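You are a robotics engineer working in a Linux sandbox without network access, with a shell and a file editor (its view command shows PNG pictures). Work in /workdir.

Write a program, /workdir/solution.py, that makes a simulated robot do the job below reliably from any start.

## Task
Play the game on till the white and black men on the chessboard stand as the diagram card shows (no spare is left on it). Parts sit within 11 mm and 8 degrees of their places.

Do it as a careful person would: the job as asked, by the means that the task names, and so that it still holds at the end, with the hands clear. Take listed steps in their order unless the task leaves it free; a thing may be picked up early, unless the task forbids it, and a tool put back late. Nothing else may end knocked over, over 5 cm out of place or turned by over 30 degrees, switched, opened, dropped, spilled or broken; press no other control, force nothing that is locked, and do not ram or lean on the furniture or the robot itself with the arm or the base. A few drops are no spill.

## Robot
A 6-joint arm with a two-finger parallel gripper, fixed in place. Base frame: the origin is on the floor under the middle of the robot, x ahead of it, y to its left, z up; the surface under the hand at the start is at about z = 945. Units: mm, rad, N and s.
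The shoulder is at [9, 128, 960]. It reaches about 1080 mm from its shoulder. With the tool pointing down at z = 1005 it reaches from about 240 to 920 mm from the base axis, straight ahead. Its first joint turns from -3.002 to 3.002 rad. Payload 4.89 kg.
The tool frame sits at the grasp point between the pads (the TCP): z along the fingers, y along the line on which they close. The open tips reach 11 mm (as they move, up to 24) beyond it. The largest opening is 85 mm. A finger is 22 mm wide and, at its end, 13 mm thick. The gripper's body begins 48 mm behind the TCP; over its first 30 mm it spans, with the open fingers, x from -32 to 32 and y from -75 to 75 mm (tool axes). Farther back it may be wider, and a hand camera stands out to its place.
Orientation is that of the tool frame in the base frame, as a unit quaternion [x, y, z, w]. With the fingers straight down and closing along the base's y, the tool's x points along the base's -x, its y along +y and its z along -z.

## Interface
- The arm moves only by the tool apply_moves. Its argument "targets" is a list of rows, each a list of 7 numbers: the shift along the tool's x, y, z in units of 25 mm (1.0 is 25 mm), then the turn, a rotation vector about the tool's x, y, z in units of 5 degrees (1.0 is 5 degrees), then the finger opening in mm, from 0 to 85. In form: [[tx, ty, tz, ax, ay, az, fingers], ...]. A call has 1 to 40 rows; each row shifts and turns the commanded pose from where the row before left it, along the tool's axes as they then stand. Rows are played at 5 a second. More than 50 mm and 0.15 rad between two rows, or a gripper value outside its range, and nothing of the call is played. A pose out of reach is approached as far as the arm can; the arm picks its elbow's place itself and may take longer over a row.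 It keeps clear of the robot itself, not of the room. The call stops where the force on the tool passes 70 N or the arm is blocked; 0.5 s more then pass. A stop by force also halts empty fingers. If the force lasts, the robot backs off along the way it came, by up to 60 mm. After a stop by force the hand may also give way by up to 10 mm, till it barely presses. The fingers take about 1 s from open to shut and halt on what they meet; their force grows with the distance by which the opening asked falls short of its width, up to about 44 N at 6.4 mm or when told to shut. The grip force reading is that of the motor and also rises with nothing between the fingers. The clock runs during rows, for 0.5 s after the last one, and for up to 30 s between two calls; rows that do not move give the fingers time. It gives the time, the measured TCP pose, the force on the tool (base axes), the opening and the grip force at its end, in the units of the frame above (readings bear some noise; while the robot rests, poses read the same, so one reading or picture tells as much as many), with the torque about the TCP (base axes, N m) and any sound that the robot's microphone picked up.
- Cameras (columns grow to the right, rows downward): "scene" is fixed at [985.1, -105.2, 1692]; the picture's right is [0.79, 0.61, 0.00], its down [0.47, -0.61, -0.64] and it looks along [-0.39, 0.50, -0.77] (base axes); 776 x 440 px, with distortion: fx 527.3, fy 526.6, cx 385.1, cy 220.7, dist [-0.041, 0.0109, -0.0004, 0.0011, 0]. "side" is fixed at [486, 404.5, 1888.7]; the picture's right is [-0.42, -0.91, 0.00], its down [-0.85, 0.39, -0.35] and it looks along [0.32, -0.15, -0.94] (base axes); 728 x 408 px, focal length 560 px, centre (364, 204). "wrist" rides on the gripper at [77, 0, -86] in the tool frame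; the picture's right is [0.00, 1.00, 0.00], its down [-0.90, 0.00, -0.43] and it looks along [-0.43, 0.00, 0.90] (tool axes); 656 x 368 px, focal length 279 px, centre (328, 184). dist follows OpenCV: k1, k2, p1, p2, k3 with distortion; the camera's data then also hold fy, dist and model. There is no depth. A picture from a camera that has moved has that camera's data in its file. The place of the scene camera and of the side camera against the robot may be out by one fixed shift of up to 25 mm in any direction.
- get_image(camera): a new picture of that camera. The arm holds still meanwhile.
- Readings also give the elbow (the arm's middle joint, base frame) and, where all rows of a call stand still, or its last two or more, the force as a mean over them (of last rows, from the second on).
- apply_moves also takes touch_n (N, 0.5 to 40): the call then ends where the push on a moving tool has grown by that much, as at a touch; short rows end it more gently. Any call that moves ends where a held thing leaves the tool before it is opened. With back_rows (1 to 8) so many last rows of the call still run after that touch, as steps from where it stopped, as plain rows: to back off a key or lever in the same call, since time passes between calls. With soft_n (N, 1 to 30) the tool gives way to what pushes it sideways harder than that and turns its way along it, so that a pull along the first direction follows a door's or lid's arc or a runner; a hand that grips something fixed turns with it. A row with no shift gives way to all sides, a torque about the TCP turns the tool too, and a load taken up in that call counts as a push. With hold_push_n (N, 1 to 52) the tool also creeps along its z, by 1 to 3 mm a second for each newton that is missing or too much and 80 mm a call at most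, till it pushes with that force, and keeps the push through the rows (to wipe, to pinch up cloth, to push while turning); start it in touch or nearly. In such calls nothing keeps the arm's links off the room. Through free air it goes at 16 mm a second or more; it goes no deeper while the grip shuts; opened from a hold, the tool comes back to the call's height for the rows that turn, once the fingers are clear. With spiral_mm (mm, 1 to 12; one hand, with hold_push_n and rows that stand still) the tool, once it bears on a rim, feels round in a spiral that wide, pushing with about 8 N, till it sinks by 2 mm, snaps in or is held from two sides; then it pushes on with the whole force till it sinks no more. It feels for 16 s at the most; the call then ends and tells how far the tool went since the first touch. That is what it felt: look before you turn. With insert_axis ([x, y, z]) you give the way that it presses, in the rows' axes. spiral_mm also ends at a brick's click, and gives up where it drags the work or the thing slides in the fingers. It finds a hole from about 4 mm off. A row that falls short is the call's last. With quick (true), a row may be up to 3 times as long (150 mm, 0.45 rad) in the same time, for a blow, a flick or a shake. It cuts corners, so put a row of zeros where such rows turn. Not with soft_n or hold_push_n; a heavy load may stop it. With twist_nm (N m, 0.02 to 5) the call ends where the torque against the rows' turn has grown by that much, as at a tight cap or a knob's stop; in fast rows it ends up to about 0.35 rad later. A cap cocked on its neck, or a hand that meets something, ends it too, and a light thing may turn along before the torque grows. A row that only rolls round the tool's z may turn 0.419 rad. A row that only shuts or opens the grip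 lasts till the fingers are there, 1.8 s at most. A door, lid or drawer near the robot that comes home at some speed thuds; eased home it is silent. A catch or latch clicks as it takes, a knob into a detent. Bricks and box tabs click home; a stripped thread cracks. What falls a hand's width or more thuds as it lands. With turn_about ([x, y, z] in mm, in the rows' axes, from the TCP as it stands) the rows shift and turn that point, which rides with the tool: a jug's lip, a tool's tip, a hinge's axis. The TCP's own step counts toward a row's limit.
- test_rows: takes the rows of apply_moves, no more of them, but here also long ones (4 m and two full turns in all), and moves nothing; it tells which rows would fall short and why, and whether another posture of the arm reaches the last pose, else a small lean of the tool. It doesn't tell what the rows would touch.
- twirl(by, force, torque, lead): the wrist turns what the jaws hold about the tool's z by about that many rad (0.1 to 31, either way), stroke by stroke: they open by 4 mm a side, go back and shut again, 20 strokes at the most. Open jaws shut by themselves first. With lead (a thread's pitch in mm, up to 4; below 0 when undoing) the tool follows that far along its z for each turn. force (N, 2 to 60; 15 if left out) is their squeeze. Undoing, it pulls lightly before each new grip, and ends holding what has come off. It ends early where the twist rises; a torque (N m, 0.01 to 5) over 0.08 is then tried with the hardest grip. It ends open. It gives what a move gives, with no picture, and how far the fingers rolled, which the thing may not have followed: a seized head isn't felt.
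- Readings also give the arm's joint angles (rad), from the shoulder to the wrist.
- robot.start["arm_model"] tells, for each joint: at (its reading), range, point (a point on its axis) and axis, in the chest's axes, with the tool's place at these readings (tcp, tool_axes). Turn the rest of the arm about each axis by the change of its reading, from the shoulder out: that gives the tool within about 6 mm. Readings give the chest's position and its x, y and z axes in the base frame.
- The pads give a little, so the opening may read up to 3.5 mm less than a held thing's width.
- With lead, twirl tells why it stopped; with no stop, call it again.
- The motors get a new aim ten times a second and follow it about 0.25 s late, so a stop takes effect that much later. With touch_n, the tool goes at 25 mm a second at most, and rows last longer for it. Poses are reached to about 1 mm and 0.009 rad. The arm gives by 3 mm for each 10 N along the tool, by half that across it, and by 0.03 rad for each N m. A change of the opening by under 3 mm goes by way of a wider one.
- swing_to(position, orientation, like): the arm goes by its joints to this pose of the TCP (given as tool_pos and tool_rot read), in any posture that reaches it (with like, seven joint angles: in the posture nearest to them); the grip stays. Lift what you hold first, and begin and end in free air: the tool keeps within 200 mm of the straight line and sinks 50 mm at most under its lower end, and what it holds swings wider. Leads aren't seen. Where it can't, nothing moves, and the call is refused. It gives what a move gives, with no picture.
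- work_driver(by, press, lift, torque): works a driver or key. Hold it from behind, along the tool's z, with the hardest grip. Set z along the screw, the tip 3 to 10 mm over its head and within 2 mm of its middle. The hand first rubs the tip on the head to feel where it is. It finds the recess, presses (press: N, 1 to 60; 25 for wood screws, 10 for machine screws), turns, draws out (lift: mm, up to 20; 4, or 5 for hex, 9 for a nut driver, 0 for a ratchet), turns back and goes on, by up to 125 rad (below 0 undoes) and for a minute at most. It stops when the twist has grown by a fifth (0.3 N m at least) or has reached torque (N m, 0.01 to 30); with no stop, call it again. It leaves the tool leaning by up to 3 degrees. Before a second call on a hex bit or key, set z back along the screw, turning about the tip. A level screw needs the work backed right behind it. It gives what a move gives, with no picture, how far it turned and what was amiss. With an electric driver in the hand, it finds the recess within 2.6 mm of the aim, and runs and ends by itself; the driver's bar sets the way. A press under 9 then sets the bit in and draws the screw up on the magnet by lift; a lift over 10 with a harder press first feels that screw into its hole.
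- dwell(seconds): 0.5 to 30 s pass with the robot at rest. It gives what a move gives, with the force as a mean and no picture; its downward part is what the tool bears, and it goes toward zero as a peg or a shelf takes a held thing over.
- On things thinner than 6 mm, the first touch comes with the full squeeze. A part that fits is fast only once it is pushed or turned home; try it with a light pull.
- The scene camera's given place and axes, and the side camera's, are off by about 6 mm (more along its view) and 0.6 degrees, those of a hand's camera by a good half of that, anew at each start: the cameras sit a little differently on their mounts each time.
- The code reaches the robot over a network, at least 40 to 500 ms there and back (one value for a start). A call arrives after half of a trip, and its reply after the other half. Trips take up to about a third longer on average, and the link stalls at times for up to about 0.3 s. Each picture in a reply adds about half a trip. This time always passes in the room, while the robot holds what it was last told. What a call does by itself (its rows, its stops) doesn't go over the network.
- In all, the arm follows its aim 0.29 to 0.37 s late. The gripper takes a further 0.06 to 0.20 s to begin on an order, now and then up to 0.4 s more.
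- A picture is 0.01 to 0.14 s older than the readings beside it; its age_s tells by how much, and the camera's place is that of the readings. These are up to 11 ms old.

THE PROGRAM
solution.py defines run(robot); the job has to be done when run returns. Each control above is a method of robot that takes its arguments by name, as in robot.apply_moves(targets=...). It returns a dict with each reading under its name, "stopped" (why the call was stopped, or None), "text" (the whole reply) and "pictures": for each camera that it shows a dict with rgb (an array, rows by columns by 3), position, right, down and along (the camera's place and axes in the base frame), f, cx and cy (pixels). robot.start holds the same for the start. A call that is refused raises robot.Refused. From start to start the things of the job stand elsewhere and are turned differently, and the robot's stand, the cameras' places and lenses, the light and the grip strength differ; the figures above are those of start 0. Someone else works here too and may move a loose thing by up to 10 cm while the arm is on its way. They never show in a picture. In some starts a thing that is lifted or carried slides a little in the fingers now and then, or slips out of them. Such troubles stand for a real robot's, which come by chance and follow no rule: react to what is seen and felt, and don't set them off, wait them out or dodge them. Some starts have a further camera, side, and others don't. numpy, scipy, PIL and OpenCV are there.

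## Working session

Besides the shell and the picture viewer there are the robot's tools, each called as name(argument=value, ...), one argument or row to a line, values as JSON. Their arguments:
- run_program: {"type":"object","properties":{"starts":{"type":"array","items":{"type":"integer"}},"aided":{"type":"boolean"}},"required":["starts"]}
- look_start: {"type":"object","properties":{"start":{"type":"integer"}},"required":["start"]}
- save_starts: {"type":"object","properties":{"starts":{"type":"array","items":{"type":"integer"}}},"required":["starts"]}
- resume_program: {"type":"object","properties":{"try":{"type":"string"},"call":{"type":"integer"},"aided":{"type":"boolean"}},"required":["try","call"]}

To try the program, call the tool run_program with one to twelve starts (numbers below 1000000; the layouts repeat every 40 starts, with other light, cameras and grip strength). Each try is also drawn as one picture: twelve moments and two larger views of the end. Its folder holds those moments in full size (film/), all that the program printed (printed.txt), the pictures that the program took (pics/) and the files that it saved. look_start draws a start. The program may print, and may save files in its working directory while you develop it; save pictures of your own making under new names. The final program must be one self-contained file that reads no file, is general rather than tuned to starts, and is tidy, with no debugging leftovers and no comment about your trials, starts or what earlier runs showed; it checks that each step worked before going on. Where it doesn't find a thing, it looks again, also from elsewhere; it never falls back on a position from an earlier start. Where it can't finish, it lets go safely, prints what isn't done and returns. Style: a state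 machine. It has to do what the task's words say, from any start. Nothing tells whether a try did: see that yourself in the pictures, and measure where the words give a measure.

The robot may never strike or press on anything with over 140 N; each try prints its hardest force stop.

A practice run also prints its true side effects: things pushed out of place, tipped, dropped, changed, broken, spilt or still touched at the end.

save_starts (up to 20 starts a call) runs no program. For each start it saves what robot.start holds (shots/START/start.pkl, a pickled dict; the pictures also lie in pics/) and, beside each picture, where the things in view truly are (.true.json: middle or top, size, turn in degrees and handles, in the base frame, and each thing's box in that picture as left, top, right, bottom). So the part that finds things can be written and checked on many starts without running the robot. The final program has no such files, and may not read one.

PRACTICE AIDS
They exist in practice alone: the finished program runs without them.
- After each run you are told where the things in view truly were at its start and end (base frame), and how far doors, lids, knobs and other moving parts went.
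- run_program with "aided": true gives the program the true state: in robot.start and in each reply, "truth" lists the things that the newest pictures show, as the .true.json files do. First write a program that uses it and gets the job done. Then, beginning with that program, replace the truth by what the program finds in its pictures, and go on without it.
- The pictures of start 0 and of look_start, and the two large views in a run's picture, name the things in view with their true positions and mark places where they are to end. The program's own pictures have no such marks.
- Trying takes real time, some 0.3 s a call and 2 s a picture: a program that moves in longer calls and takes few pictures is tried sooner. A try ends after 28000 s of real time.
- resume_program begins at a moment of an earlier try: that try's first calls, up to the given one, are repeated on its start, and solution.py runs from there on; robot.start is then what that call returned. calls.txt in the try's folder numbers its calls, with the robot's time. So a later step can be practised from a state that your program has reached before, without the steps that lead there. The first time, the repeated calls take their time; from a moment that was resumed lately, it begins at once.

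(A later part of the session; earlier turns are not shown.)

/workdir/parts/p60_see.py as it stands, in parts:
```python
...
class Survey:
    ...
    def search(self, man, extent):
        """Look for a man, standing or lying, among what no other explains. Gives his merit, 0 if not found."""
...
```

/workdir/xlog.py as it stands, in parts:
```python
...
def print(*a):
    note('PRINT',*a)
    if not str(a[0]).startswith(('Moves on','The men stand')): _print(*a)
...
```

run_program(
  starts=[6,10,1,2,11,12,13,14,16,18,20,21],
)

```text
start 6: the program ran to its end; ended at 280 s after 104 calls; force stops 0; side effects: none; picture: runs/013_start6/film.png
truly, at the start (base frame, mm): chess rook middle [517.0, 290.0, 999.0], turned -163.0 degrees; chess knight middle [543.0, 265.0, 1001.0], turned 105.0 degrees; chess bishop middle [574.0, 235.0, 1002.0], turned 136.0 degrees; chess queen middle [601.0, 210.0, 1006.0], turned -141.0 degrees; chess king middle [629.0, 183.0, 1011.0], turned -92.0 degrees; chess bishop middle [658.0, 155.0, 1002.0], turned 36.0 degrees; chess rook middle [713.0, 101.0, 999.0], turned -115.0 degrees; chess pawn middle [544.0, 320.0, 993.0], turned -119.0 degrees; chess pawn middle [573.0, 290.0, 993.0], turned 139.0 degrees; chess pawn middle [601.0, 264.0, 993.0], turned -47.0 degrees; chess pawn middle [686.0, 181.0, 993.0], turned 146.0 degrees; chess pawn middle [712.0, 155.0, 993.0], turned 45.0 degrees; chess pawn middle [741.0, 128.0, 993.0], turned -180.0 degrees; chess knight middle [714.0, 210.0, 1001.0], turned 15.0 degrees; chess pawn middle [684.0, 293.0, 993.0], turned -71.0 degrees; chess pawn middle [711.0, 265.0, 993.0], turned 13.0 degrees
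truly, at the end (base frame, mm): chess rook middle [517.0, 290.0, 999.0], turned -163.0 degrees; chess knight middle [627.0, 295.0, 1001.0], turned 105.0 degrees; chess bishop middle [574.0, 235.0, 1002.0], turned 136.0 degrees; chess queen middle [601.0, 210.0, 1006.0], turned -141.0 degrees; chess king middle [686.0, 127.0, 1011.0], turned -92.0 degrees; chess bishop middle [657.0, 211.0, 1002.0], turned 36.0 degrees; chess rook middle [657.0, 152.0, 999.0], turned -114.0 degrees; chess pawn middle [544.0, 320.0, 993.0], turned -119.0 degrees; chess pawn middle [573.0, 290.0, 993.0], turned 139.0 degrees; chess pawn middle [601.0, 264.0, 993.0], turned -47.0 degrees; chess pawn middle [686.0, 181.0, 993.0], turned 146.0 degrees; chess pawn middle [712.0, 155.0, 993.0], turned 45.0 degrees; chess pawn middle [741.0, 128.0, 993.0], turned -180.0 degrees; chess knight middle [714.0, 210.0, 1001.0], turned 15.0 degrees; chess pawn middle [684.0, 293.0, 993.0], turned -71.0 degrees; chess pawn middle [711.0, 265.0, 993.0], turned 13.0 degrees

start 10: the program ran to its end; ended at 274 s after 104 calls; force stops 0; side effects: none; picture: runs/013_start10/film.png
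truly, at the start (base frame, mm): chess rook middle [517.0, 78.0, 999.0], turned -163.0 degrees; chess knight middle [543.0, 53.0, 1001.0], turned 105.0 degrees; chess bishop middle [574.0, 23.0, 1002.0], turned 136.0 degrees; chess queen middle [601.0, -3.0, 1006.0], turned -141.0 degrees; chess king middle [629.0, -29.0, 1011.0], turned -92.0 degrees; chess bishop middle [658.0, -58.0, 1002.0], turned 36.0 degrees; chess rook middle [713.0, -111.0, 999.0], turned -115.0 degrees; chess pawn middle [544.0, 107.0, 993.0], turned -119.0 degrees; chess pawn middle [573.0, 78.0, 993.0], turned 139.0 degrees; chess pawn middle [601.0, 52.0, 993.0], turned -47.0 degrees; chess pawn middle [686.0, -31.0, 993.0], turned 146.0 degrees; chess pawn middle [712.0, -57.0, 993.0], turned 45.0 degrees; chess pawn middle [741.0, -84.0, 993.0], turned -180.0 degrees; chess knight middle [714.0, -2.0, 1001.0], turned 15.0 degrees; chess pawn middle [684.0, 81.0, 993.0], turned -71.0 degrees; chess pawn middle [711.0, 53.0, 993.0], turned 13.0 degrees
truly, at the end (base frame, mm): chess rook middle [517.0, 78.0, 999.0], turned -163.0 degrees; chess knight middle [627.0, 82.0, 1001.0], turned 105.0 degrees; chess bishop middle [574.0, 23.0, 1002.0], turned 136.0 degrees; chess queen middle [601.0, -3.0, 1006.0], turned -141.0 degrees; chess king middle [685.0, -85.0, 1011.0], turned -92.0 degrees; chess bishop middle [657.0, -2.0, 1002.0], turned 36.0 degrees; chess rook middle [658.0, -58.0, 999.0], turned -115.0 degrees; chess pawn middle [544.0, 107.0, 993.0], turned -119.0 degrees; chess pawn middle [573.0, 78.0, 993.0], turned 139.0 degrees; chess pawn middle [601.0, 52.0, 993.0], turned -47.0 degrees; chess pawn middle [686.0, -31.0, 993.0], turned 146.0 degrees; chess pawn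 middle [712.0, -57.0, 993.0], turned 45.0 degrees; chess pawn middle [741.0, -84.0, 993.0], turned -180.0 degrees; chess knight middle [714.0, -2.0, 1001.0], turned 15.0 degrees; chess pawn middle [684.0, 81.0, 993.0], turned -71.0 degrees; chess pawn middle [711.0, 53.0, 993.0], turned 13.0 degrees

start 1: the program ran to its end; ended at 289 s after 104 calls; force stops 0; side effects: none; picture: runs/013_start1/film.png
truly, at the start (base frame, mm): chess rook middle [481.0, 113.0, 999.0], turned -163.0 degrees; chess knight middle [508.0, 88.0, 1001.0], turned 105.0 degrees; chess bishop middle [539.0, 58.0, 1002.0], turned 136.0 degrees; chess queen middle [566.0, 32.0, 1006.0], turned -141.0 degrees; chess king middle [594.0, 6.0, 1011.0], turned -92.0 degrees; chess bishop middle [622.0, -22.0, 1002.0], turned 36.0 degrees; chess rook middle [678.0, -76.0, 999.0], turned -115.0 degrees; chess pawn middle [509.0, 143.0, 993.0], turned -119.0 degrees; chess pawn middle [538.0, 113.0, 993.0], turned 139.0 degrees; chess pawn middle [565.0, 87.0, 993.0], turned -47.0 degrees; chess pawn middle [651.0, 4.0, 993.0], turned 146.0 degrees; chess pawn middle [677.0, -22.0, 993.0], turned 45.0 degrees; chess pawn middle [706.0, -49.0, 993.0], turned -180.0 degrees; chess knight middle [678.0, 33.0, 1001.0], turned 15.0 degrees; chess pawn middle [649.0, 116.0, 993.0], turned -71.0 degrees; chess pawn middle [676.0, 88.0, 993.0], turned 13.0 degrees
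truly, at the end (base frame, mm): chess rook middle [481.0, 113.0, 999.0], turned -163.0 degrees; chess knight middle [592.0, 116.0, 1001.0], turned 105.0 degrees; chess bishop middle [539.0, 58.0, 1002.0], turned 136.0 degrees; chess queen middle [566.0, 32.0, 1006.0], turned -141.0 degrees; chess king middle [649.0, -50.0, 1011.0], turned -92.0 degrees; chess bishop middle [622.0, 34.0, 1002.0], turned 36.0 degrees; chess rook middle [623.0, -23.0, 999.0], turned -115.0 degrees; chess pawn middle [509.0, 143.0, 993.0], turned -119.0 degrees; chess pawn middle [538.0, 113.0, 993.0], turned 139.0 degrees; chess pawn middle [565.0, 87.0, 993.0], turned -47.0 degrees; chess pawn middle [651.0, 4.0, 993.0], turned 146.0 degrees; chess pawn middle [677.0, -22.0, 993.0], turned 45.0 degrees; chess pawn middle [706.0, -49.0, 993.0], turned -180.0 degrees; chess knight middle [678.0, 33.0, 1001.0], turned 15.0 degrees; chess pawn middle [649.0, 116.0, 993.0], turned -71.0 degrees; chess pawn middle [676.0, 88.0, 993.0], turned 13.0 degrees

start 2: the program ran to its end; ended at 294 s after 104 calls; force stops 0; side effects: none; picture: runs/013_start2/film.png
truly, at the start (base frame, mm): chess rook middle [446.0, 219.0, 999.0], turned -163.0 degrees; chess knight middle [473.0, 194.0, 1001.0], turned 105.0 degrees; chess bishop middle [503.0, 164.0, 1002.0], turned 136.0 degrees; chess queen middle [530.0, 139.0, 1006.0], turned -141.0 degrees; chess king middle [558.0, 112.0, 1011.0], turned -92.0 degrees; chess bishop middle [587.0, 84.0, 1002.0], turned 36.0 degrees; chess rook middle [643.0, 30.0, 999.0], turned -115.0 degrees; chess pawn middle [474.0, 249.0, 993.0], turned -119.0 degrees; chess pawn middle [502.0, 219.0, 993.0], turned 139.0 degrees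; chess pawn middle [530.0, 193.0, 993.0], turned -47.0 degrees; chess pawn middle [616.0, 110.0, 993.0], turned 146.0 degrees; chess pawn middle [641.0, 84.0, 993.0], turned 45.0 degrees; chess pawn middle [670.0, 57.0, 993.0], turned -180.0 degrees; chess knight middle [643.0, 139.0, 1001.0], turned 15.0 degrees; chess pawn middle [613.0, 222.0, 993.0], turned -71.0 degrees; chess pawn middle [641.0, 194.0, 993.0], turned 13.0 degrees
truly, at the end (base frame, mm): chess rook middle [446.0, 219.0, 999.0], turned -163.0 degrees; chess knight middle [556.0, 224.0, 1001.0], turned 108.0 degrees; chess bishop middle [503.0, 164.0, 1002.0], turned 136.0 degrees; chess queen middle [530.0, 139.0, 1006.0], turned -141.0 degrees; chess king middle [614.0, 56.0, 1011.0], turned -91.0 degrees; chess bishop middle [587.0, 137.0, 1002.0], turned 18.0 degrees; chess rook middle [588.0, 84.0, 999.0], turned -115.0 degrees; chess pawn middle [474.0, 249.0, 993.0], turned -119.0 degrees; chess pawn middle [502.0, 219.0, 993.0], turned 139.0 degrees; chess pawn middle [530.0, 193.0, 993.0], turned -47.0 degrees; chess pawn middle [616.0, 110.0, 993.0], turned 146.0 degrees; chess pawn middle [641.0, 84.0, 993.0], turned 45.0 degrees; chess pawn middle [670.0, 57.0, 993.0], turned -180.0 degrees; chess knight middle [643.0, 139.0, 1001.0], turned 15.0 degrees; chess pawn middle [613.0, 222.0, 993.0], turned -71.0 degrees; chess pawn middle [641.0, 194.0, 993.0], turned 13.0 degrees

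start 11: the program ran to its end; ended at 306 s after 104 calls; force stops 0; side effects: none; picture: runs/013_start11/film.png
truly, at the start (base frame, mm): chess rook middle [481.0, 113.0, 999.0], turned -163.0 degrees; chess knight middle [508.0, 88.0, 1001.0], turned 105.0 degrees; chess bishop middle [539.0, 58.0, 1002.0], turned 136.0 degrees; chess queen middle [566.0, 32.0, 1006.0], turned -141.0 degrees; chess king middle [594.0, 6.0, 1011.0], turned -92.0 degrees; chess bishop middle [622.0, -22.0, 1002.0], turned 36.0 degrees; chess rook middle [678.0, -76.0, 999.0], turned -115.0 degrees; chess pawn middle [509.0, 143.0, 993.0], turned -119.0 degrees; chess pawn middle [538.0, 113.0, 993.0], turned 139.0 degrees; chess pawn middle [565.0, 87.0, 993.0], turned -47.0 degrees; chess pawn middle [651.0, 4.0, 993.0], turned 146.0 degrees; chess pawn middle [677.0, -22.0, 993.0], turned 45.0 degrees; chess pawn middle [706.0, -49.0, 993.0], turned -180.0 degrees; chess knight middle [678.0, 33.0, 1001.0], turned 15.0 degrees; chess pawn middle [649.0, 116.0, 993.0], turned -71.0 degrees; chess pawn middle [676.0, 88.0, 993.0], turned 13.0 degrees
truly, at the end (base frame, mm): chess rook middle [481.0, 113.0, 999.0], turned -163.0 degrees; chess knight middle [591.0, 117.0, 1001.0], turned 105.0 degrees; chess bishop middle [539.0, 58.0, 1002.0], turned 136.0 degrees; chess queen middle [566.0, 32.0, 1006.0], turned -141.0 degrees; chess king middle [651.0, -50.0, 1011.0], turned -91.0 degrees; chess bishop middle [622.0, 33.0, 1002.0], turned 36.0 degrees; chess rook middle [623.0, -22.0, 999.0], turned -115.0 degrees; chess pawn middle [509.0, 143.0, 993.0], turned -119.0 degrees; chess pawn middle [538.0, 113.0, 993.0], turned 139.0 degrees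; chess pawn middle [565.0, 87.0, 993.0], turned -47.0 degrees; chess pawn middle [651.0, 4.0, 993.0], turned 146.0 degrees; chess pawn middle [677.0, -22.0, 993.0], turned 45.0 degrees; chess pawn middle [706.0, -49.0, 993.0], turned -180.0 degrees; chess knight middle [678.0, 33.0, 1001.0], turned 15.0 degrees; chess pawn middle [649.0, 116.0, 993.0], turned -71.0 degrees; chess pawn middle [676.0, 88.0, 993.0], turned 13.0 degrees

start 12: the program ran to its end; ended at 272 s after 104 calls; force stops 0; side effects: none; picture: runs/013_start12/film.png
truly, at the start (base frame, mm): chess rook middle [481.0, 184.0, 999.0], turned -163.0 degrees; chess knight middle [508.0, 159.0, 1001.0], turned 105.0 degrees; chess bishop middle [539.0, 129.0, 1002.0], turned 136.0 degrees; chess queen middle [566.0, 103.0, 1006.0], turned -141.0 degrees; chess king middle [594.0, 77.0, 1011.0], turned -92.0 degrees; chess bishop middle [622.0, 48.0, 1002.0], turned 36.0 degrees; chess rook middle [678.0, -6.0, 999.0], turned -115.0 degrees; chess pawn middle [509.0, 213.0, 993.0], turned -119.0 degrees; chess pawn middle [538.0, 184.0, 993.0], turned 139.0 degrees; chess pawn middle [565.0, 158.0, 993.0], turned -47.0 degrees; chess pawn middle [651.0, 75.0, 993.0], turned 146.0 degrees; chess pawn middle [677.0, 49.0, 993.0], turned 45.0 degrees; chess pawn middle [706.0, 22.0, 993.0], turned -180.0 degrees; chess knight middle [678.0, 104.0, 1001.0], turned 15.0 degrees; chess pawn middle [649.0, 187.0, 993.0], turned -71.0 degrees; chess pawn middle [676.0, 159.0, 993.0], turned 13.0 degrees
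truly, at the end (base frame, mm): chess rook middle [481.0, 184.0, 999.0], turned -163.0 degrees; chess knight middle [592.0, 188.0, 1001.0], turned 105.0 degrees; chess bishop middle [539.0, 129.0, 1002.0], turned 136.0 degrees; chess queen middle [566.0, 103.0, 1006.0], turned -141.0 degrees; chess king middle [649.0, 20.0, 1011.0], turned -92.0 degrees; chess bishop middle [623.0, 104.0, 1002.0], turned 36.0 degrees; chess rook middle [623.0, 50.0, 999.0], turned -115.0 degrees; chess pawn middle [509.0, 213.0, 993.0], turned -119.0 degrees; chess pawn middle [538.0, 184.0, 993.0], turned 139.0 degrees; chess pawn middle [565.0, 158.0, 993.0], turned -47.0 degrees; chess pawn middle [651.0, 75.0, 993.0], turned 146.0 degrees; chess pawn middle [677.0, 49.0, 993.0], turned 45.0 degrees; chess pawn middle [706.0, 22.0, 993.0], turned -180.0 degrees; chess knight middle [678.0, 104.0, 1001.0], turned 15.0 degrees; chess pawn middle [649.0, 187.0, 993.0], turned -71.0 degrees; chess pawn middle [676.0, 159.0, 993.0], turned 13.0 degrees

start 13: the program ran to its end; ended at 301 s after 104 calls; force stops 0; side effects: none; picture: runs/013_start13/film.png
truly, at the start (base frame, mm): chess rook middle [481.0, 184.0, 999.0], turned -163.0 degrees; chess knight middle [508.0, 159.0, 1001.0], turned 105.0 degrees; chess bishop middle [539.0, 129.0, 1002.0], turned 136.0 degrees; chess queen middle [566.0, 103.0, 1006.0], turned -141.0 degrees; chess king middle [594.0, 77.0, 1011.0], turned -92.0 degrees; chess bishop middle [622.0, 48.0, 1002.0], turned 36.0 degrees; chess rook middle [678.0, -6.0, 999.0], turned -115.0 degrees; chess pawn middle [509.0, 213.0, 993.0], turned -119.0 degrees; chess pawn middle [538.0, 184.0, 993.0], turned 139.0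 degrees; chess pawn middle [565.0, 158.0, 993.0], turned -47.0 degrees; chess pawn middle [651.0, 75.0, 993.0], turned 146.0 degrees; chess pawn middle [677.0, 49.0, 993.0], turned 45.0 degrees; chess pawn middle [706.0, 22.0, 993.0], turned -180.0 degrees; chess knight middle [678.0, 104.0, 1001.0], turned 15.0 degrees; chess pawn middle [649.0, 187.0, 993.0], turned -71.0 degrees; chess pawn middle [676.0, 159.0, 993.0], turned 13.0 degrees
truly, at the end (base frame, mm): chess rook middle [481.0, 184.0, 999.0], turned -163.0 degrees; chess knight middle [591.0, 188.0, 1001.0], turned 105.0 degrees; chess bishop middle [539.0, 129.0, 1002.0], turned 136.0 degrees; chess queen middle [566.0, 103.0, 1006.0], turned -141.0 degrees; chess king middle [650.0, 22.0, 1011.0], turned -92.0 degrees; chess bishop middle [622.0, 103.0, 1002.0], turned 36.0 degrees; chess rook middle [623.0, 49.0, 999.0], turned -115.0 degrees; chess pawn middle [509.0, 213.0, 993.0], turned -119.0 degrees; chess pawn middle [538.0, 184.0, 993.0], turned 139.0 degrees; chess pawn middle [565.0, 158.0, 993.0], turned -47.0 degrees; chess pawn middle [651.0, 75.0, 993.0], turned 146.0 degrees; chess pawn middle [677.0, 49.0, 993.0], turned 45.0 degrees; chess pawn middle [706.0, 22.0, 993.0], turned -180.0 degrees; chess knight middle [678.0, 104.0, 1001.0], turned 15.0 degrees; chess pawn middle [649.0, 187.0, 993.0], turned -71.0 degrees; chess pawn middle [676.0, 159.0, 993.0], turned 13.0 degrees

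start 14: the program ran to its end; ended at 275 s after 104 calls; force stops 0; side effects: none; picture: runs/013_start14/film.png
truly, at the start (base frame, mm): chess rook middle [446.0, 219.0, 999.0], turned -163.0 degrees; chess knight middle [473.0, 194.0, 1001.0], turned 105.0 degrees; chess bishop middle [503.0, 164.0, 1002.0], turned 136.0 degrees; chess queen middle [530.0, 139.0, 1006.0], turned -141.0 degrees; chess king middle [558.0, 112.0, 1011.0], turned -92.0 degrees; chess bishop middle [587.0, 84.0, 1002.0], turned 36.0 degrees; chess rook middle [643.0, 30.0, 999.0], turned -115.0 degrees; chess pawn middle [474.0, 249.0, 993.0], turned -119.0 degrees; chess pawn middle [502.0, 219.0, 993.0], turned 139.0 degrees; chess pawn middle [530.0, 193.0, 993.0], turned -47.0 degrees; chess pawn middle [616.0, 110.0, 993.0], turned 146.0 degrees; chess pawn middle [641.0, 84.0, 993.0], turned 45.0 degrees; chess pawn middle [670.0, 57.0, 993.0], turned -180.0 degrees; chess knight middle [643.0, 139.0, 1001.0], turned 15.0 degrees; chess pawn middle [613.0, 222.0, 993.0], turned -71.0 degrees; chess pawn middle [641.0, 194.0, 993.0], turned 13.0 degrees
truly, at the end (base frame, mm): chess rook middle [446.0, 219.0, 999.0], turned -163.0 degrees; chess knight middle [556.0, 223.0, 1001.0], turned 105.0 degrees; chess bishop middle [503.0, 164.0, 1002.0], turned 136.0 degrees; chess queen middle [530.0, 139.0, 1006.0], turned -141.0 degrees; chess king middle [616.0, 56.0, 1011.0], turned -92.0 degrees; chess bishop middle [585.0, 139.0, 1002.0], turned 36.0 degrees; chess rook middle [587.0, 83.0, 999.0], turned -115.0 degrees; chess pawn middle [474.0, 249.0, 993.0], turned -119.0 degrees; chess pawn middle [502.0, 219.0, 993.0], turned 139.0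 degrees; chess pawn middle [530.0, 193.0, 993.0], turned -47.0 degrees; chess pawn middle [616.0, 110.0, 993.0], turned 146.0 degrees; chess pawn middle [641.0, 84.0, 993.0], turned 45.0 degrees; chess pawn middle [670.0, 57.0, 993.0], turned -180.0 degrees; chess knight middle [643.0, 139.0, 1001.0], turned 15.0 degrees; chess pawn middle [613.0, 222.0, 993.0], turned -71.0 degrees; chess pawn middle [641.0, 194.0, 993.0], turned 13.0 degrees

start 16: the program ran to its end; ended at 272 s after 104 calls; force stops 0; side effects: none; picture: runs/013_start16/film.png
truly, at the start (base frame, mm): chess rook middle [446.0, 219.0, 999.0], turned -163.0 degrees; chess knight middle [473.0, 195.0, 1001.0], turned 105.0 degrees; chess bishop middle [503.0, 165.0, 1002.0], turned 136.0 degrees; chess queen middle [530.0, 139.0, 1006.0], turned -141.0 degrees; chess king middle [558.0, 112.0, 1011.0], turned -92.0 degrees; chess bishop middle [587.0, 84.0, 1002.0], turned 36.0 degrees; chess rook middle [643.0, 30.0, 999.0], turned -115.0 degrees; chess pawn middle [474.0, 249.0, 993.0], turned -119.0 degrees; chess pawn middle [502.0, 220.0, 993.0], turned 139.0 degrees; chess pawn middle [530.0, 193.0, 993.0], turned -47.0 degrees; chess pawn middle [616.0, 111.0, 993.0], turned 146.0 degrees; chess pawn middle [641.0, 85.0, 993.0], turned 45.0 degrees; chess pawn middle [670.0, 57.0, 993.0], turned -180.0 degrees; chess knight middle [643.0, 139.0, 1001.0], turned 15.0 degrees; chess pawn middle [613.0, 222.0, 993.0], turned -71.0 degrees; chess pawn middle [641.0, 194.0, 993.0], turned 13.0 degrees
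truly, at the end (base frame, mm): chess rook middle [446.0, 219.0, 999.0], turned -163.0 degrees; chess knight middle [556.0, 225.0, 1001.0], turned 105.0 degrees; chess bishop middle [503.0, 165.0, 1002.0], turned 136.0 degrees; chess queen middle [530.0, 139.0, 1006.0], turned -141.0 degrees; chess king middle [615.0, 57.0, 1011.0], turned -92.0 degrees; chess bishop middle [586.0, 139.0, 1002.0], turned 36.0 degrees; chess rook middle [588.0, 84.0, 999.0], turned -115.0 degrees; chess pawn middle [474.0, 249.0, 993.0], turned -119.0 degrees; chess pawn middle [502.0, 220.0, 993.0], turned 139.0 degrees; chess pawn middle [530.0, 193.0, 993.0], turned -47.0 degrees; chess pawn middle [616.0, 111.0, 993.0], turned 146.0 degrees; chess pawn middle [641.0, 85.0, 993.0], turned 45.0 degrees; chess pawn middle [670.0, 57.0, 993.0], turned -180.0 degrees; chess knight middle [643.0, 139.0, 1001.0], turned 15.0 degrees; chess pawn middle [613.0, 222.0, 993.0], turned -71.0 degrees; chess pawn middle [641.0, 194.0, 993.0], turned 13.0 degrees

start 18: the program ran to its end; ended at 276 s after 104 calls; force stops 0; side effects: none; picture: runs/013_start18/film.png
truly, at the start (base frame, mm): chess rook middle [481.0, 184.0, 999.0], turned -163.0 degrees; chess knight middle [508.0, 159.0, 1001.0], turned 105.0 degrees; chess bishop middle [539.0, 129.0, 1002.0], turned 136.0 degrees; chess queen middle [566.0, 103.0, 1006.0], turned -141.0 degrees; chess king middle [594.0, 77.0, 1011.0], turned -92.0 degrees; chess bishop middle [622.0, 49.0, 1002.0], turned 36.0 degrees; chess rook middle [678.0, -5.0, 999.0], turned -115.0 degrees; chess pawn middle [509.0, 213.0, 993.0], turned -119.0 degrees; chess pawn middle [538.0, 184.0, 993.0], turned 139.0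 degrees; chess pawn middle [565.0, 158.0, 993.0], turned -47.0 degrees; chess pawn middle [651.0, 75.0, 993.0], turned 146.0 degrees; chess pawn middle [677.0, 49.0, 993.0], turned 45.0 degrees; chess pawn middle [706.0, 22.0, 993.0], turned -180.0 degrees; chess knight middle [678.0, 104.0, 1001.0], turned 15.0 degrees; chess pawn middle [649.0, 187.0, 993.0], turned -71.0 degrees; chess pawn middle [676.0, 159.0, 993.0], turned 13.0 degrees
truly, at the end (base frame, mm): chess rook middle [481.0, 184.0, 999.0], turned -163.0 degrees; chess knight middle [591.0, 189.0, 1001.0], turned 105.0 degrees; chess bishop middle [539.0, 129.0, 1002.0], turned 136.0 degrees; chess queen middle [566.0, 103.0, 1006.0], turned -141.0 degrees; chess king middle [651.0, 21.0, 1011.0], turned -92.0 degrees; chess bishop middle [622.0, 104.0, 1002.0], turned 36.0 degrees; chess rook middle [622.0, 48.0, 999.0], turned -115.0 degrees; chess pawn middle [509.0, 213.0, 993.0], turned -119.0 degrees; chess pawn middle [538.0, 184.0, 993.0], turned 139.0 degrees; chess pawn middle [565.0, 158.0, 993.0], turned -47.0 degrees; chess pawn middle [651.0, 75.0, 993.0], turned 146.0 degrees; chess pawn middle [677.0, 49.0, 993.0], turned 45.0 degrees; chess pawn middle [706.0, 22.0, 993.0], turned -180.0 degrees; chess knight middle [678.0, 104.0, 1001.0], turned 15.0 degrees; chess pawn middle [649.0, 187.0, 993.0], turned -71.0 degrees; chess pawn middle [676.0, 159.0, 993.0], turned 13.0 degrees

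start 20: the program ran to its end; ended at 278 s after 104 calls; force stops 0; side effects: none; picture: runs/013_start20/film.png
truly, at the start (base frame, mm): chess rook middle [481.0, 113.0, 999.0], turned -163.0 degrees; chess knight middle [508.0, 88.0, 1001.0], turned 105.0 degrees; chess bishop middle [539.0, 59.0, 1002.0], turned 136.0 degrees; chess queen middle [566.0, 33.0, 1006.0], turned -141.0 degrees; chess king middle [594.0, 6.0, 1011.0], turned -92.0 degrees; chess bishop middle [622.0, -22.0, 1002.0], turned 36.0 degrees; chess rook middle [678.0, -76.0, 999.0], turned -115.0 degrees; chess pawn middle [509.0, 143.0, 993.0], turned -119.0 degrees; chess pawn middle [538.0, 114.0, 993.0], turned 139.0 degrees; chess pawn middle [565.0, 87.0, 993.0], turned -47.0 degrees; chess pawn middle [651.0, 5.0, 993.0], turned 146.0 degrees; chess pawn middle [677.0, -21.0, 993.0], turned 45.0 degrees; chess pawn middle [706.0, -49.0, 993.0], turned -180.0 degrees; chess knight middle [678.0, 33.0, 1001.0], turned 15.0 degrees; chess pawn middle [649.0, 116.0, 993.0], turned -71.0 degrees; chess pawn middle [676.0, 88.0, 993.0], turned 13.0 degrees
truly, at the end (base frame, mm): chess rook middle [481.0, 113.0, 999.0], turned -163.0 degrees; chess knight middle [592.0, 118.0, 1001.0], turned 105.0 degrees; chess bishop middle [539.0, 59.0, 1002.0], turned 136.0 degrees; chess queen middle [566.0, 33.0, 1006.0], turned -141.0 degrees; chess king middle [650.0, -50.0, 1011.0], turned -92.0 degrees; chess bishop middle [622.0, 33.0, 1002.0], turned 36.0 degrees; chess rook middle [624.0, -22.0, 999.0], turned -115.0 degrees; chess pawn middle [509.0, 143.0, 993.0], turned -119.0 degrees; chess pawn middle [538.0, 114.0, 993.0], turned 139.0 degrees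; chess pawn middle [565.0, 87.0, 993.0], turned -47.0 degrees; chess pawn middle [651.0, 5.0, 993.0], turned 146.0 degrees; chess pawn middle [677.0, -21.0, 993.0], turned 45.0 degrees; chess pawn middle [706.0, -49.0, 993.0], turned -180.0 degrees; chess knight middle [678.0, 33.0, 1001.0], turned 15.0 degrees; chess pawn middle [649.0, 116.0, 993.0], turned -71.0 degrees; chess pawn middle [676.0, 88.0, 993.0], turned 13.0 degrees

start 21: the program ran to its end; ended at 300 s after 104 calls; force stops 0; side effects: none; picture: runs/013_start21/film.png
truly, at the start (base frame, mm): chess rook middle [481.0, 325.0, 999.0], turned -163.0 degrees; chess knight middle [508.0, 301.0, 1001.0], turned 105.0 degrees; chess bishop middle [539.0, 271.0, 1002.0], turned 136.0 degrees; chess queen middle [566.0, 245.0, 1006.0], turned -141.0 degrees; chess king middle [594.0, 218.0, 1011.0], turned -92.0 degrees; chess bishop middle [622.0, 190.0, 1002.0], turned 36.0 degrees; chess rook middle [678.0, 136.0, 999.0], turned -115.0 degrees; chess pawn middle [509.0, 355.0, 993.0], turned -119.0 degrees; chess pawn middle [538.0, 326.0, 993.0], turned 139.0 degrees; chess pawn middle [565.0, 299.0, 993.0], turned -47.0 degrees; chess pawn middle [651.0, 217.0, 993.0], turned 146.0 degrees; chess pawn middle [677.0, 191.0, 993.0], turned 45.0 degrees; chess pawn middle [706.0, 163.0, 993.0], turned -180.0 degrees; chess knight middle [678.0, 245.0, 1001.0], turned 15.0 degrees; chess pawn middle [649.0, 328.0, 993.0], turned -71.0 degrees; chess pawn middle [676.0, 300.0, 993.0], turned 13.0 degrees
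truly, at the end (base frame, mm): chess rook middle [481.0, 325.0, 999.0], turned -163.0 degrees; chess knight middle [592.0, 329.0, 1001.0], turned 105.0 degrees; chess bishop middle [539.0, 271.0, 1002.0], turned 136.0 degrees; chess queen middle [566.0, 245.0, 1006.0], turned -141.0 degrees; chess king middle [650.0, 162.0, 1011.0], turned -92.0 degrees; chess bishop middle [622.0, 245.0, 1002.0], turned 36.0 degrees; chess rook middle [623.0, 190.0, 999.0], turned -115.0 degrees; chess pawn middle [509.0, 355.0, 993.0], turned -119.0 degrees; chess pawn middle [538.0, 326.0, 993.0], turned 139.0 degrees; chess pawn middle [565.0, 299.0, 993.0], turned -47.0 degrees; chess pawn middle [651.0, 217.0, 993.0], turned 146.0 degrees; chess pawn middle [677.0, 191.0, 993.0], turned 45.0 degrees; chess pawn middle [706.0, 163.0, 993.0], turned -180.0 degrees; chess knight middle [678.0, 245.0, 1001.0], turned 15.0 degrees; chess pawn middle [649.0, 328.0, 993.0], turned -71.0 degrees; chess pawn middle [676.0, 300.0, 993.0], turned 13.0 degrees
```

```bash
cd /workdir; ls runs/013_start2 runs/013_start2/film; grep -v picture runs/013_start2/out.txt | cut -c1-170 | sed -n 14,90p; grep -h -E "placed|off|TEXT" runs/013_*/out.txt | grep -v knights | sort | awk '{print $3,$4,$6,$7,$8,$9}' | tr -d '[]' | awk '{d=sqrt($4*$4+$5*$5); k=$1" "$2" "$3; if(d>m[k])m[k]=d} END{for(k in m)print k,m[k]}'
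```

```text
runs/013_start2:
calls.txt
film
film.png
log.pkl
out.txt
pics
printed.txt
solution.py

runs/013_start2/film:
00_0s.png
01_21s.png
02_45s.png
03_67s.png
04_95s.png
05_108s.png
06_140s.png
07_156s.png
08_196s.png
09_233s.png
10_261s.png
11_294s.png
PRINT Moves on the card: g8-f6, b1-c3, e7-e6, f1-e2, f8-e7, e1-g1, h1-f1, a7-a6
  cpu 8.7
tell_sides 
survey 
  off [] knights [('f3', 13), ('b8', -95), ('b1', 113), ('g8', -78)]
choose 
choose 
approach the black knight for f6
   [21] t=66.8 rows 17 at [ 97.1 140.3 144.7] gap 25.3 0.1 F [-0.4, 0.2, -0.6]  
grip 
   [23] t=71.5 rows 10 at [ 96.1 139.2  63.7] gap 25.3 0.0 F [0.3, 0.1, 0.7]  
   [24] t=73.4 rows 3 at [ 96.  139.2  63.8] gap 15.9 36.7 F [-0.3, 0.3, -0.3]  
carry_over 
   [25] t=77.7 rows 17 at [57.8 60.  78.7] gap 15.5 36.9 F [0.6, 0.5, -0.7]  
set_down 
   [26] t=80.4 rows 10 at [55.4 59.9 66.2] gap 15.5 36.4 F [0.7, -0.3, 0.3] stopped in row 10: the force on the tool changed by as much as was asked; the commanded pose n
   [27] t=82.3 rows 3 at [55.4 59.9 66.2] gap 22.3 0.1 F [0.6, -0.1, 0.1]  
   [28] t=85.1 rows 9 at [ 58.   59.6 146.6] gap 22.3 0.1 F [-0.3, 0.5, 0.2]  
check_move 
  placed the black knight for f6 [-1.3 -0.7  0. ]
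choose 
choose 
approach the white knight for c3
   [30] t=94.8 rows 33 at [ -98.  -135.8  145.1] gap 25.1 0.0 F [0.2, -0.6, 0.0]  
grip 
   [32] t=99.5 rows 10 at [ -98.9 -137.7   63. ] gap 25.1 0.1 F [0.2, -0.2, 0.7]  
   [33] t=101.4 rows 3 at [ -98.9 -137.7   63.2] gap 16.1 36.2 F [-0.3, -0.3, 0.3]  
carry_over 
   [34] t=105.9 rows 18 at [-58.7 -59.1  79.2] gap 15.2 37.0 F [0.0, -0.2, -0.4]  
set_down 
   [35] t=108.2 rows 10 at [-58.5 -58.6  68.1] gap 15.2 36.3 F [-1.0, 0.7, 0.9] stopped in row 8: the force on the tool changed by as much as was asked; the commanded pos
   [36] t=109.9 rows 3 at [-59.4 -58.5  68.1] gap 22.1 0.1 F [0.3, -0.6, -0.7]  
   [37] t=112.6 rows 9 at [-59.  -59.3 147. ] gap 22.1 0.0 F [0.2, -0.4, 0.9]  
check_move 
  placed the white knight for c3 [-1.3  0.7  0. ]
choose 
choose 
approach the black pawn for e6
   [39] t=124.2 rows 31 at [ 19.4  97.8 144.5] gap 23.6 0.1 F [0.7, -0.2, -0.8]  
grip 
   [41] t=128.7 rows 8 at [18.9 97.9 69.8] gap 23.6 0.0 F [-0.6, -0.3, -0.2]  
   [42] t=130.6 rows 3 at [19.4 97.9 70. ] gap 15.1 36.2 F [0.0, 0.2, -0.5]  
carry_over 
   [43] t=132.5 rows 5 at [18.9 58.7 83.7] gap 15.1 37.0 F [0.3, -0.4, 0.3]  
set_down 
   [44] t=135.2 rows 10 at [19.4 58.6 70. ] gap 15.1 36.5 F [-0.6, 0.2, -0.1] stopped in row 10: the force on the tool changed by as much as was asked; the commanded pose
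   [45] t=136.9 rows 3 at [19.6 58.7 70. ] gap 20.1 0.1 F [0.0, -0.1, 0.0]  
   [46] t=139.4 rows 8 at [ 19.4  57.9 145.1] gap 20.1 0.1 F [0.5, 0.0, -0.5]  
check_move 
  placed the black pawn for e6 [ 0.7 -0.7  0. ]
choose 
choose 
approach the white bishop for e2
   [48] t=147.6 rows 17 at [  63.7 -130.7  147.2] gap 24.5 0.0 F [0.2, 0.2, -0.2]  
grip 
   [50] t=151.8 rows 8 at [  58.2 -136.    78.3] gap 24.5 0.0 F [-0.5, -1.2, 0.2]  
   [51] t=153.7 rows 3 at [  58.3 -135.4   78.6] gap 16.2 37.3 F [0.0, -0.7, -0.5]  
carry_over 
   [52] t=156.2 rows 8 at [ 22.  -97.6  92.7] gap 16.2 36.6 F [0.2, 0.5, -0.2]  
set_down 
   [53] t=158.8 rows 9 at [ 21.1 -96.6  78.6] gap 16.2 36.8 F [0.4, 0.3, 1.0] stopped in row 9: the force on the tool changed by as much as was asked; the commanded pose 
   [54] t=160.9 rows 3 at [ 21.1 -96.6  78.6] gap 22.2 0.0 F [-0.6, -0.1, 0.5]  
   [55] t=163.5 rows 8 at [ 26.1 -92.2 145.9] gap 22.2 0.1 F [0.1, 0.5, 0.0]  
check_move 
  placed the white bishop for e2 [ 1.3 -0.7  0. ]
choose 
choose 
approach the black bishop for e7
   [57] t=172.0 rows 18 at [ 66.  131.3 145.5] gap 24.8 0.1 F [1.5, -0.2, -0.7]  
grip 
   [59] t=176.4 rows 8 at [ 58.8 134.5  74.4] gap 24.8 0.1 F [0.0, 0.2, 0.2]  
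   [60] t=178.3 rows 3 at [ 58.8 134.4  74.5] gap 15.8 37.1 F [-0.4, 0.4, -0.4]  
carry_over 
   [61] t=181.2 rows 10 at [21.3 97.2 83.1] gap 15.8 37.0 F [-0.1, 0.4, 0.3]  
set_down 
   [62] t=183.6 rows 8 at [20.2 97.5 74.5] gap 15.8 37.1 F [-0.1, -0.1, 0.4] stopped in row 8: the force on the tool changed by as much as was asked; the commanded pose n
   [63] t=185.3 rows 3 at [20.2 97.5 74.5] gap 22.0 0.0 F [-0.8, 0.4, 0.0]  
black pawn a6 2.38537
white bishop e2 1.47648
black bishop e7 2.82843
white king g1 2.38537
black pawn e6 2.11896
white rook f1 2.11896
white knight c3 2.11896
black knight f6 2.7
```

View /workdir/runs/013_start2/film.png

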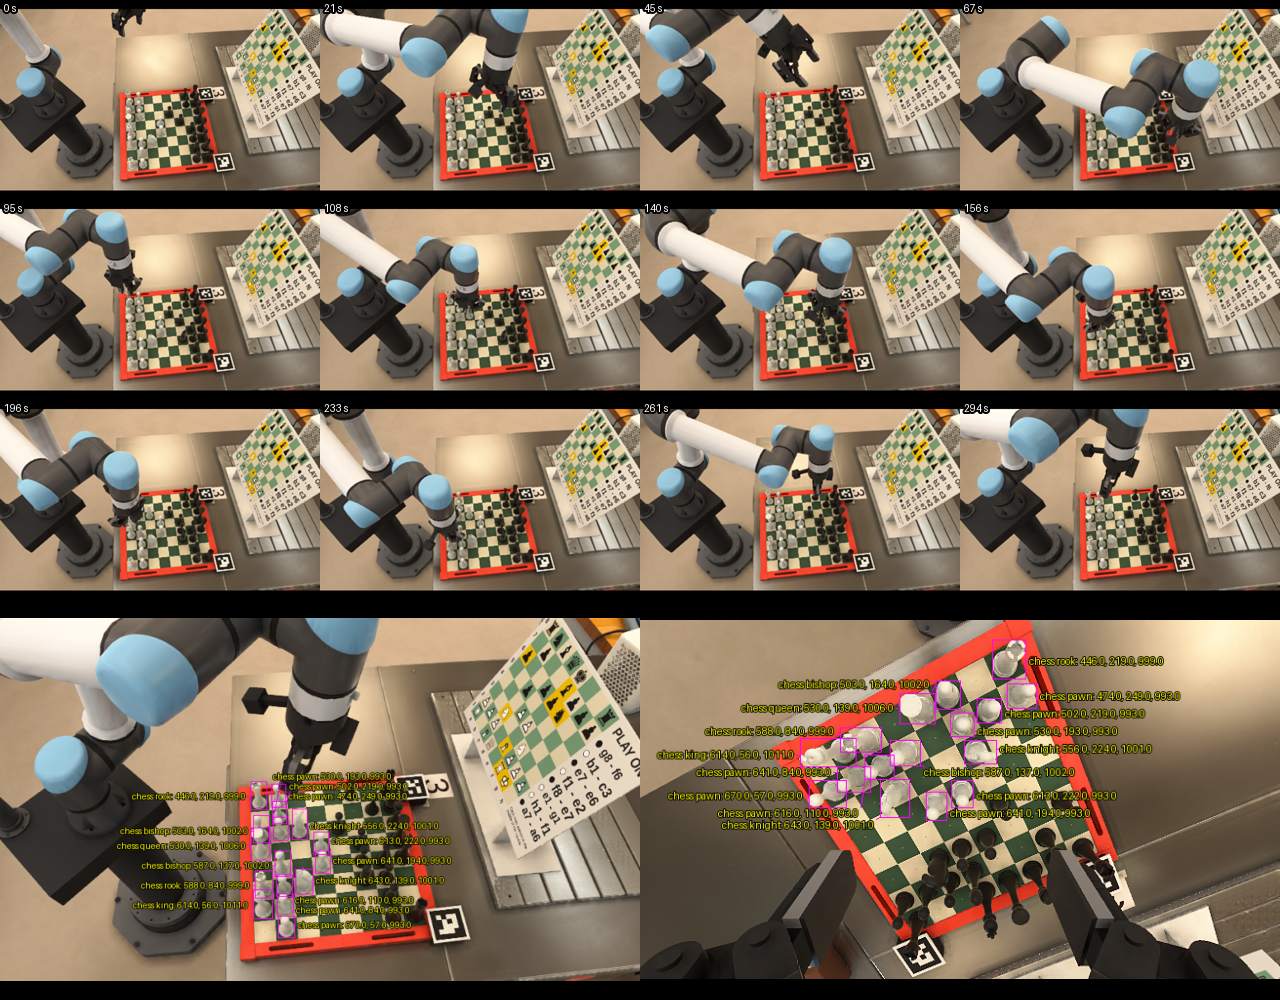

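```bash
cd /workdir && cat > slides.py <<'E'
import sys,glob,re
for f in sorted(glob.glob(f'runs/{sys.argv[1]}_*/out.txt')):
    out=[];st='';z0=None
    for l in open(f):
        if not l.startswith(' '):
            st=l.split()[0]; k=0
            if st=='approach': nm=l.split()[-1]
        m=re.search(r'at \[(.*?)\] gap ([\d.]+) ([\d.]+)',l)
        if m:
            k+=1; z=float(m[1].split()[2]); g=float(m[2])
            if st=='grip': z0,g0,f0=z,g,m[3]
            if st=='set_down' and k==1: out.append(f'{nm} {z-z0:+.1f}/{g-g0:+.1f}'+('' if 'stopped' in l else '!'))
    print(f.split('/')[1][4:],f0,' '.join(out))
E
python slides.py 013; python slides.py 011; python slides.py 010
```

```text
start1 28.8 f6 -0.2/+0.0 c3 -0.2/+0.0 e6 -0.2/+0.0 e2 -0.2/+0.0 e7 +0.0/+0.0 g1 +0.2/+0.0 f1 -0.3/+0.0 a6 +0.4/+0.0
start10 31.8 f6 +18.5/-2.5 c3 -0.1/+0.0 e6 +0.1/+0.0 e2 -0.2/+0.0 e7 +0.1/+0.0 g1 +0.2/+0.0 f1 -0.1/+0.0 a6 +0.1/+0.0
start11 22.8 f6 +1.9/-0.7 c3 +0.0/+0.0 e6 +0.1/+0.0 e2 +0.0/+0.0 e7 +0.1/+0.0 g1 -0.2/+0.0 f1 -0.1/+0.0 a6 -0.1/+0.0
start12 22.9 f6 +0.2/+0.0 c3 +0.0/+0.0 e6 -0.1/+0.0 e2 +0.1/+0.0 e7 +0.0/+0.0 g1 -0.1/+0.0 f1 -0.3/+0.0 a6 +0.1/+0.0
start13 20.4 f6 +0.1/+0.0 c3 +0.1/+0.0 e6 +0.1/+0.0 e2 +0.0/+0.0 e7 +0.0/+0.0 g1 +0.3/+0.0 f1 -0.1/+0.0 a6 -0.3/+0.0
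start14 32.8 f6 +0.2/+0.0 c3 -0.2/+0.0 e6 -0.1/+0.0 e2 +0.1/+0.0 e7 +0.0/+0.0 g1 +0.1/+0.0 f1 +0.1/+0.0 a6 +0.1/+0.0
start16 23.9 f6 +3.8/-0.5 c3 -0.3/+0.0 e6 +0.1/+0.0 e2 +0.2/+0.0 e7 -0.1/+0.0 g1 -0.2/+0.0 f1 +0.0/+0.0 a6 +0.2/+0.0
start18 36.9 f6 -0.4/+0.0 c3 +0.2/+0.0 e6 -0.1/+0.0 e2 +0.2/+0.0 e7 -0.2/+0.0 g1 +0.2/+0.0 f1 -0.2/+0.0 a6 -0.3/+0.0
start2 36.9 f6 +2.4/-0.4 c3 +4.9/-0.9 e6 +0.0/+0.0 e2 +0.0/+0.0 e7 +0.0/+0.0 g1 -0.2/+0.0 f1 +0.1/+0.0 a6 -0.2/+0.0
start20 32.0 f6 +0.3/+0.0 c3 -0.2/+0.0 e6 +0.1/+0.0 e2 +0.1/+0.0 e7 +0.0/+0.0 g1 -0.2/+0.0 f1 +0.0/+0.0 a6 -0.2/+0.0
start21 32.7 f6 +0.5/+0.0 c3 -0.2/+0.0 e6 -0.1/+0.0 e2 +0.0/+0.0 e7 +0.2/+0.0 g1 -0.2/+0.0 f1 +0.2/+0.0 a6 +0.1/+0.0
start6 35.0 f6 +1.0/+0.0 c3 +0.2/+0.0 e6 -0.2/+0.0 e2 -0.1/+0.0 e7 +0.2/+0.0 g1 +0.1/+0.0 f1 -0.1/+0.0 a6 -0.1/+0.0Traceback (most recent call last):
  File "/workdir/slides.py", line 6, in <module>
    st=l.split()[0]; k=0
       ~~~~~~~~~^^^
IndexError: list index out of range
Traceback (most recent call last):
  File "/workdir/slides.py", line 6, in <module>
    st=l.split()[0]; k=0
       ~~~~~~~~~^^^
IndexError: list index out of range
```

```bash
cd /workdir && sed -i "s/if not l.startswith(' '):/if l.strip() and not l.startswith(' '):/" slides.py; python slides.py 011; python slides.py 010; sed -n '/approach the black knight/,/placed/p' runs/013_start10/out.txt | cut -c1-400; ls runs/013_start10/pics | head -40
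```

```text
start10 32.2 f6 +0.1/+0.0 c3 +0.2/+0.0 e2 +0.2/+0.0
start15 22.0 f6 +0.2/+0.0 c3 +0.3/+0.0 e6 +0.2/+0.0 e2 +0.2/+0.0 e7 -0.1/+0.0 g1 -0.2/+0.0 f1 +0.2/+0.0 a6 -0.2/+0.0
start17 44.8 f6 +0.9/+0.0 c3 -0.1/+0.0 e6 +0.3/+0.0 e2 -0.4/+0.0 e7 -0.1/+0.0 g1 -0.1/+0.0 f1 -0.2/+0.0 a6 +0.2/+0.0
start3 42.1 f6 +0.2/+0.0 c3 +5.1/-0.8 e6 -0.2/+0.0 e2 +0.0/+0.0 e7 -0.1/+0.0 g1 +0.2/+0.0 f1 +0.1/+0.0 a6 -0.1/+0.0
start4 34.3 f6 +0.0/+0.0 c3 +0.0/+0.0 e6 +0.0/+0.0 e2 -0.1/+0.0 e7 +0.2/+0.0 g1 +0.1/+0.0 f1 +0.1/+0.0 a6 -0.1/+0.0
start5 43.7 f6 +0.5/+0.0 c3 +0.1/+0.0 e6 +0.0/+0.0 e2 +0.1/+0.0 e7 -0.1/+0.0 g1 -0.1/+0.0 f1 +0.0/+0.0 a6 -0.1/+0.0
start6 34.8 f6 +0.9/+0.0
start7 34.0 f6 -0.1/+0.0 c3 -0.2/+0.0 e6 +0.1/+0.0 e2 -0.2/+0.0 e7 -0.2/+0.0 g1 +0.0/+0.0 f1 +0.3/+0.0 a6 +0.2/+0.0
start8 39.3 f6 +0.5/-0.7 c3 +0.0/+0.0 e6 +0.0/+0.0 e2 +0.0/+0.0 e7 -0.3/+0.0 g1 -0.2/+0.0 f1 +0.1/+0.0 a6 +0.0/+0.0
start9 23.4 f6 -0.1/+0.0 c3 +2.3/-0.7 e6 +0.1/+0.0 e2 +0.0/+0.0 e7 -0.1/+0.0 g1 -0.1/+0.0 f1 +0.2/+0.0 a6 -0.1/+0.0
start0 44.1 f6 +0.1/+0.0 c3 -0.3/+0.0 e6 +0.3/+0.0 e2 +0.2/+0.0 e7 -0.1/+0.0 g1 +0.1/+0.0 f1 +0.2/+0.0 a6 +0.0/+0.0
start19 33.3 f6 +0.0/+0.0 c3 -0.1/+0.0 e6 +0.1/+0.0 e2 -0.1/+0.0 e7 +0.1/+0.0 g1 +0.0/+0.0 f1 +0.1/+0.0 a6 +0.1/+0.0
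approach the black knight for f6
   [21] t=65.3 rows 20 at [ 93.  138.3 145.2] gap 25.5 0.1 F [0.5, -0.3, -0.7]  
   [22] picture wrist
grip 
   [23] t=69.7 rows 10 at [ 94.2 139.9  63.6] gap 25.5 0.1 F [-0.5, -0.4, -0.1]  
   [24] t=71.5 rows 3 at [ 94.3 139.9  63.3] gap 15.8 31.8 F [-0.3, -0.2, -0.5]  
carry_over 
   [25] t=75.9 rows 18 at [55.6 60.2 81.7] gap 13.3 32.2 F [1.2, -0.4, 5.9]  
set_down 
   [26] t=77.2 rows 10 at [55.6 60.2 81.8] gap 13.3 32.0 F [0.2, -0.2, 0.6] stopped in row 3: the force on the tool changed by as much as was asked; the commanded pose now lies on the row's line, as far along as the tool got 
   [27] t=78.8 rows 3 at [54.4 60.5 81.9] gap 22.5 0.0 F [-0.4, 0.2, 0.2]  
   [28] t=81.4 rows 9 at [ 54.3  59.9 145.1] gap 22.5 0.0 F [0.3, -0.3, -0.4]  
check_move 
   [29] picture wrist
  placed the black knight for f6 [ 0.7 -1.3  0. ]
000_scene.json
000_scene.png
000_side.json
000_side.png
000_wrist.json
000_wrist.png
003_wrist.json
003_wrist.png
005_wrist.json
005_wrist.png
008_wrist.json
008_wrist.png
010_wrist.json
010_wrist.png
013_wrist.json
013_wrist.png
016_wrist.json
016_wrist.png
019_wrist.json
019_wrist.png
020_scene.json
020_scene.png
021_side.json
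021_side.png
023_wrist.json
023_wrist.png
026_wrist.json
026_wrist.png
029_wrist.json
029_wrist.png
038_wrist.json
038_wrist.png
041_wrist.json
041_wrist.png
050_wrist.json
050_wrist.png
053_wrist.json
053_wrist.png
062_wrist.json
062_wrist.png
```

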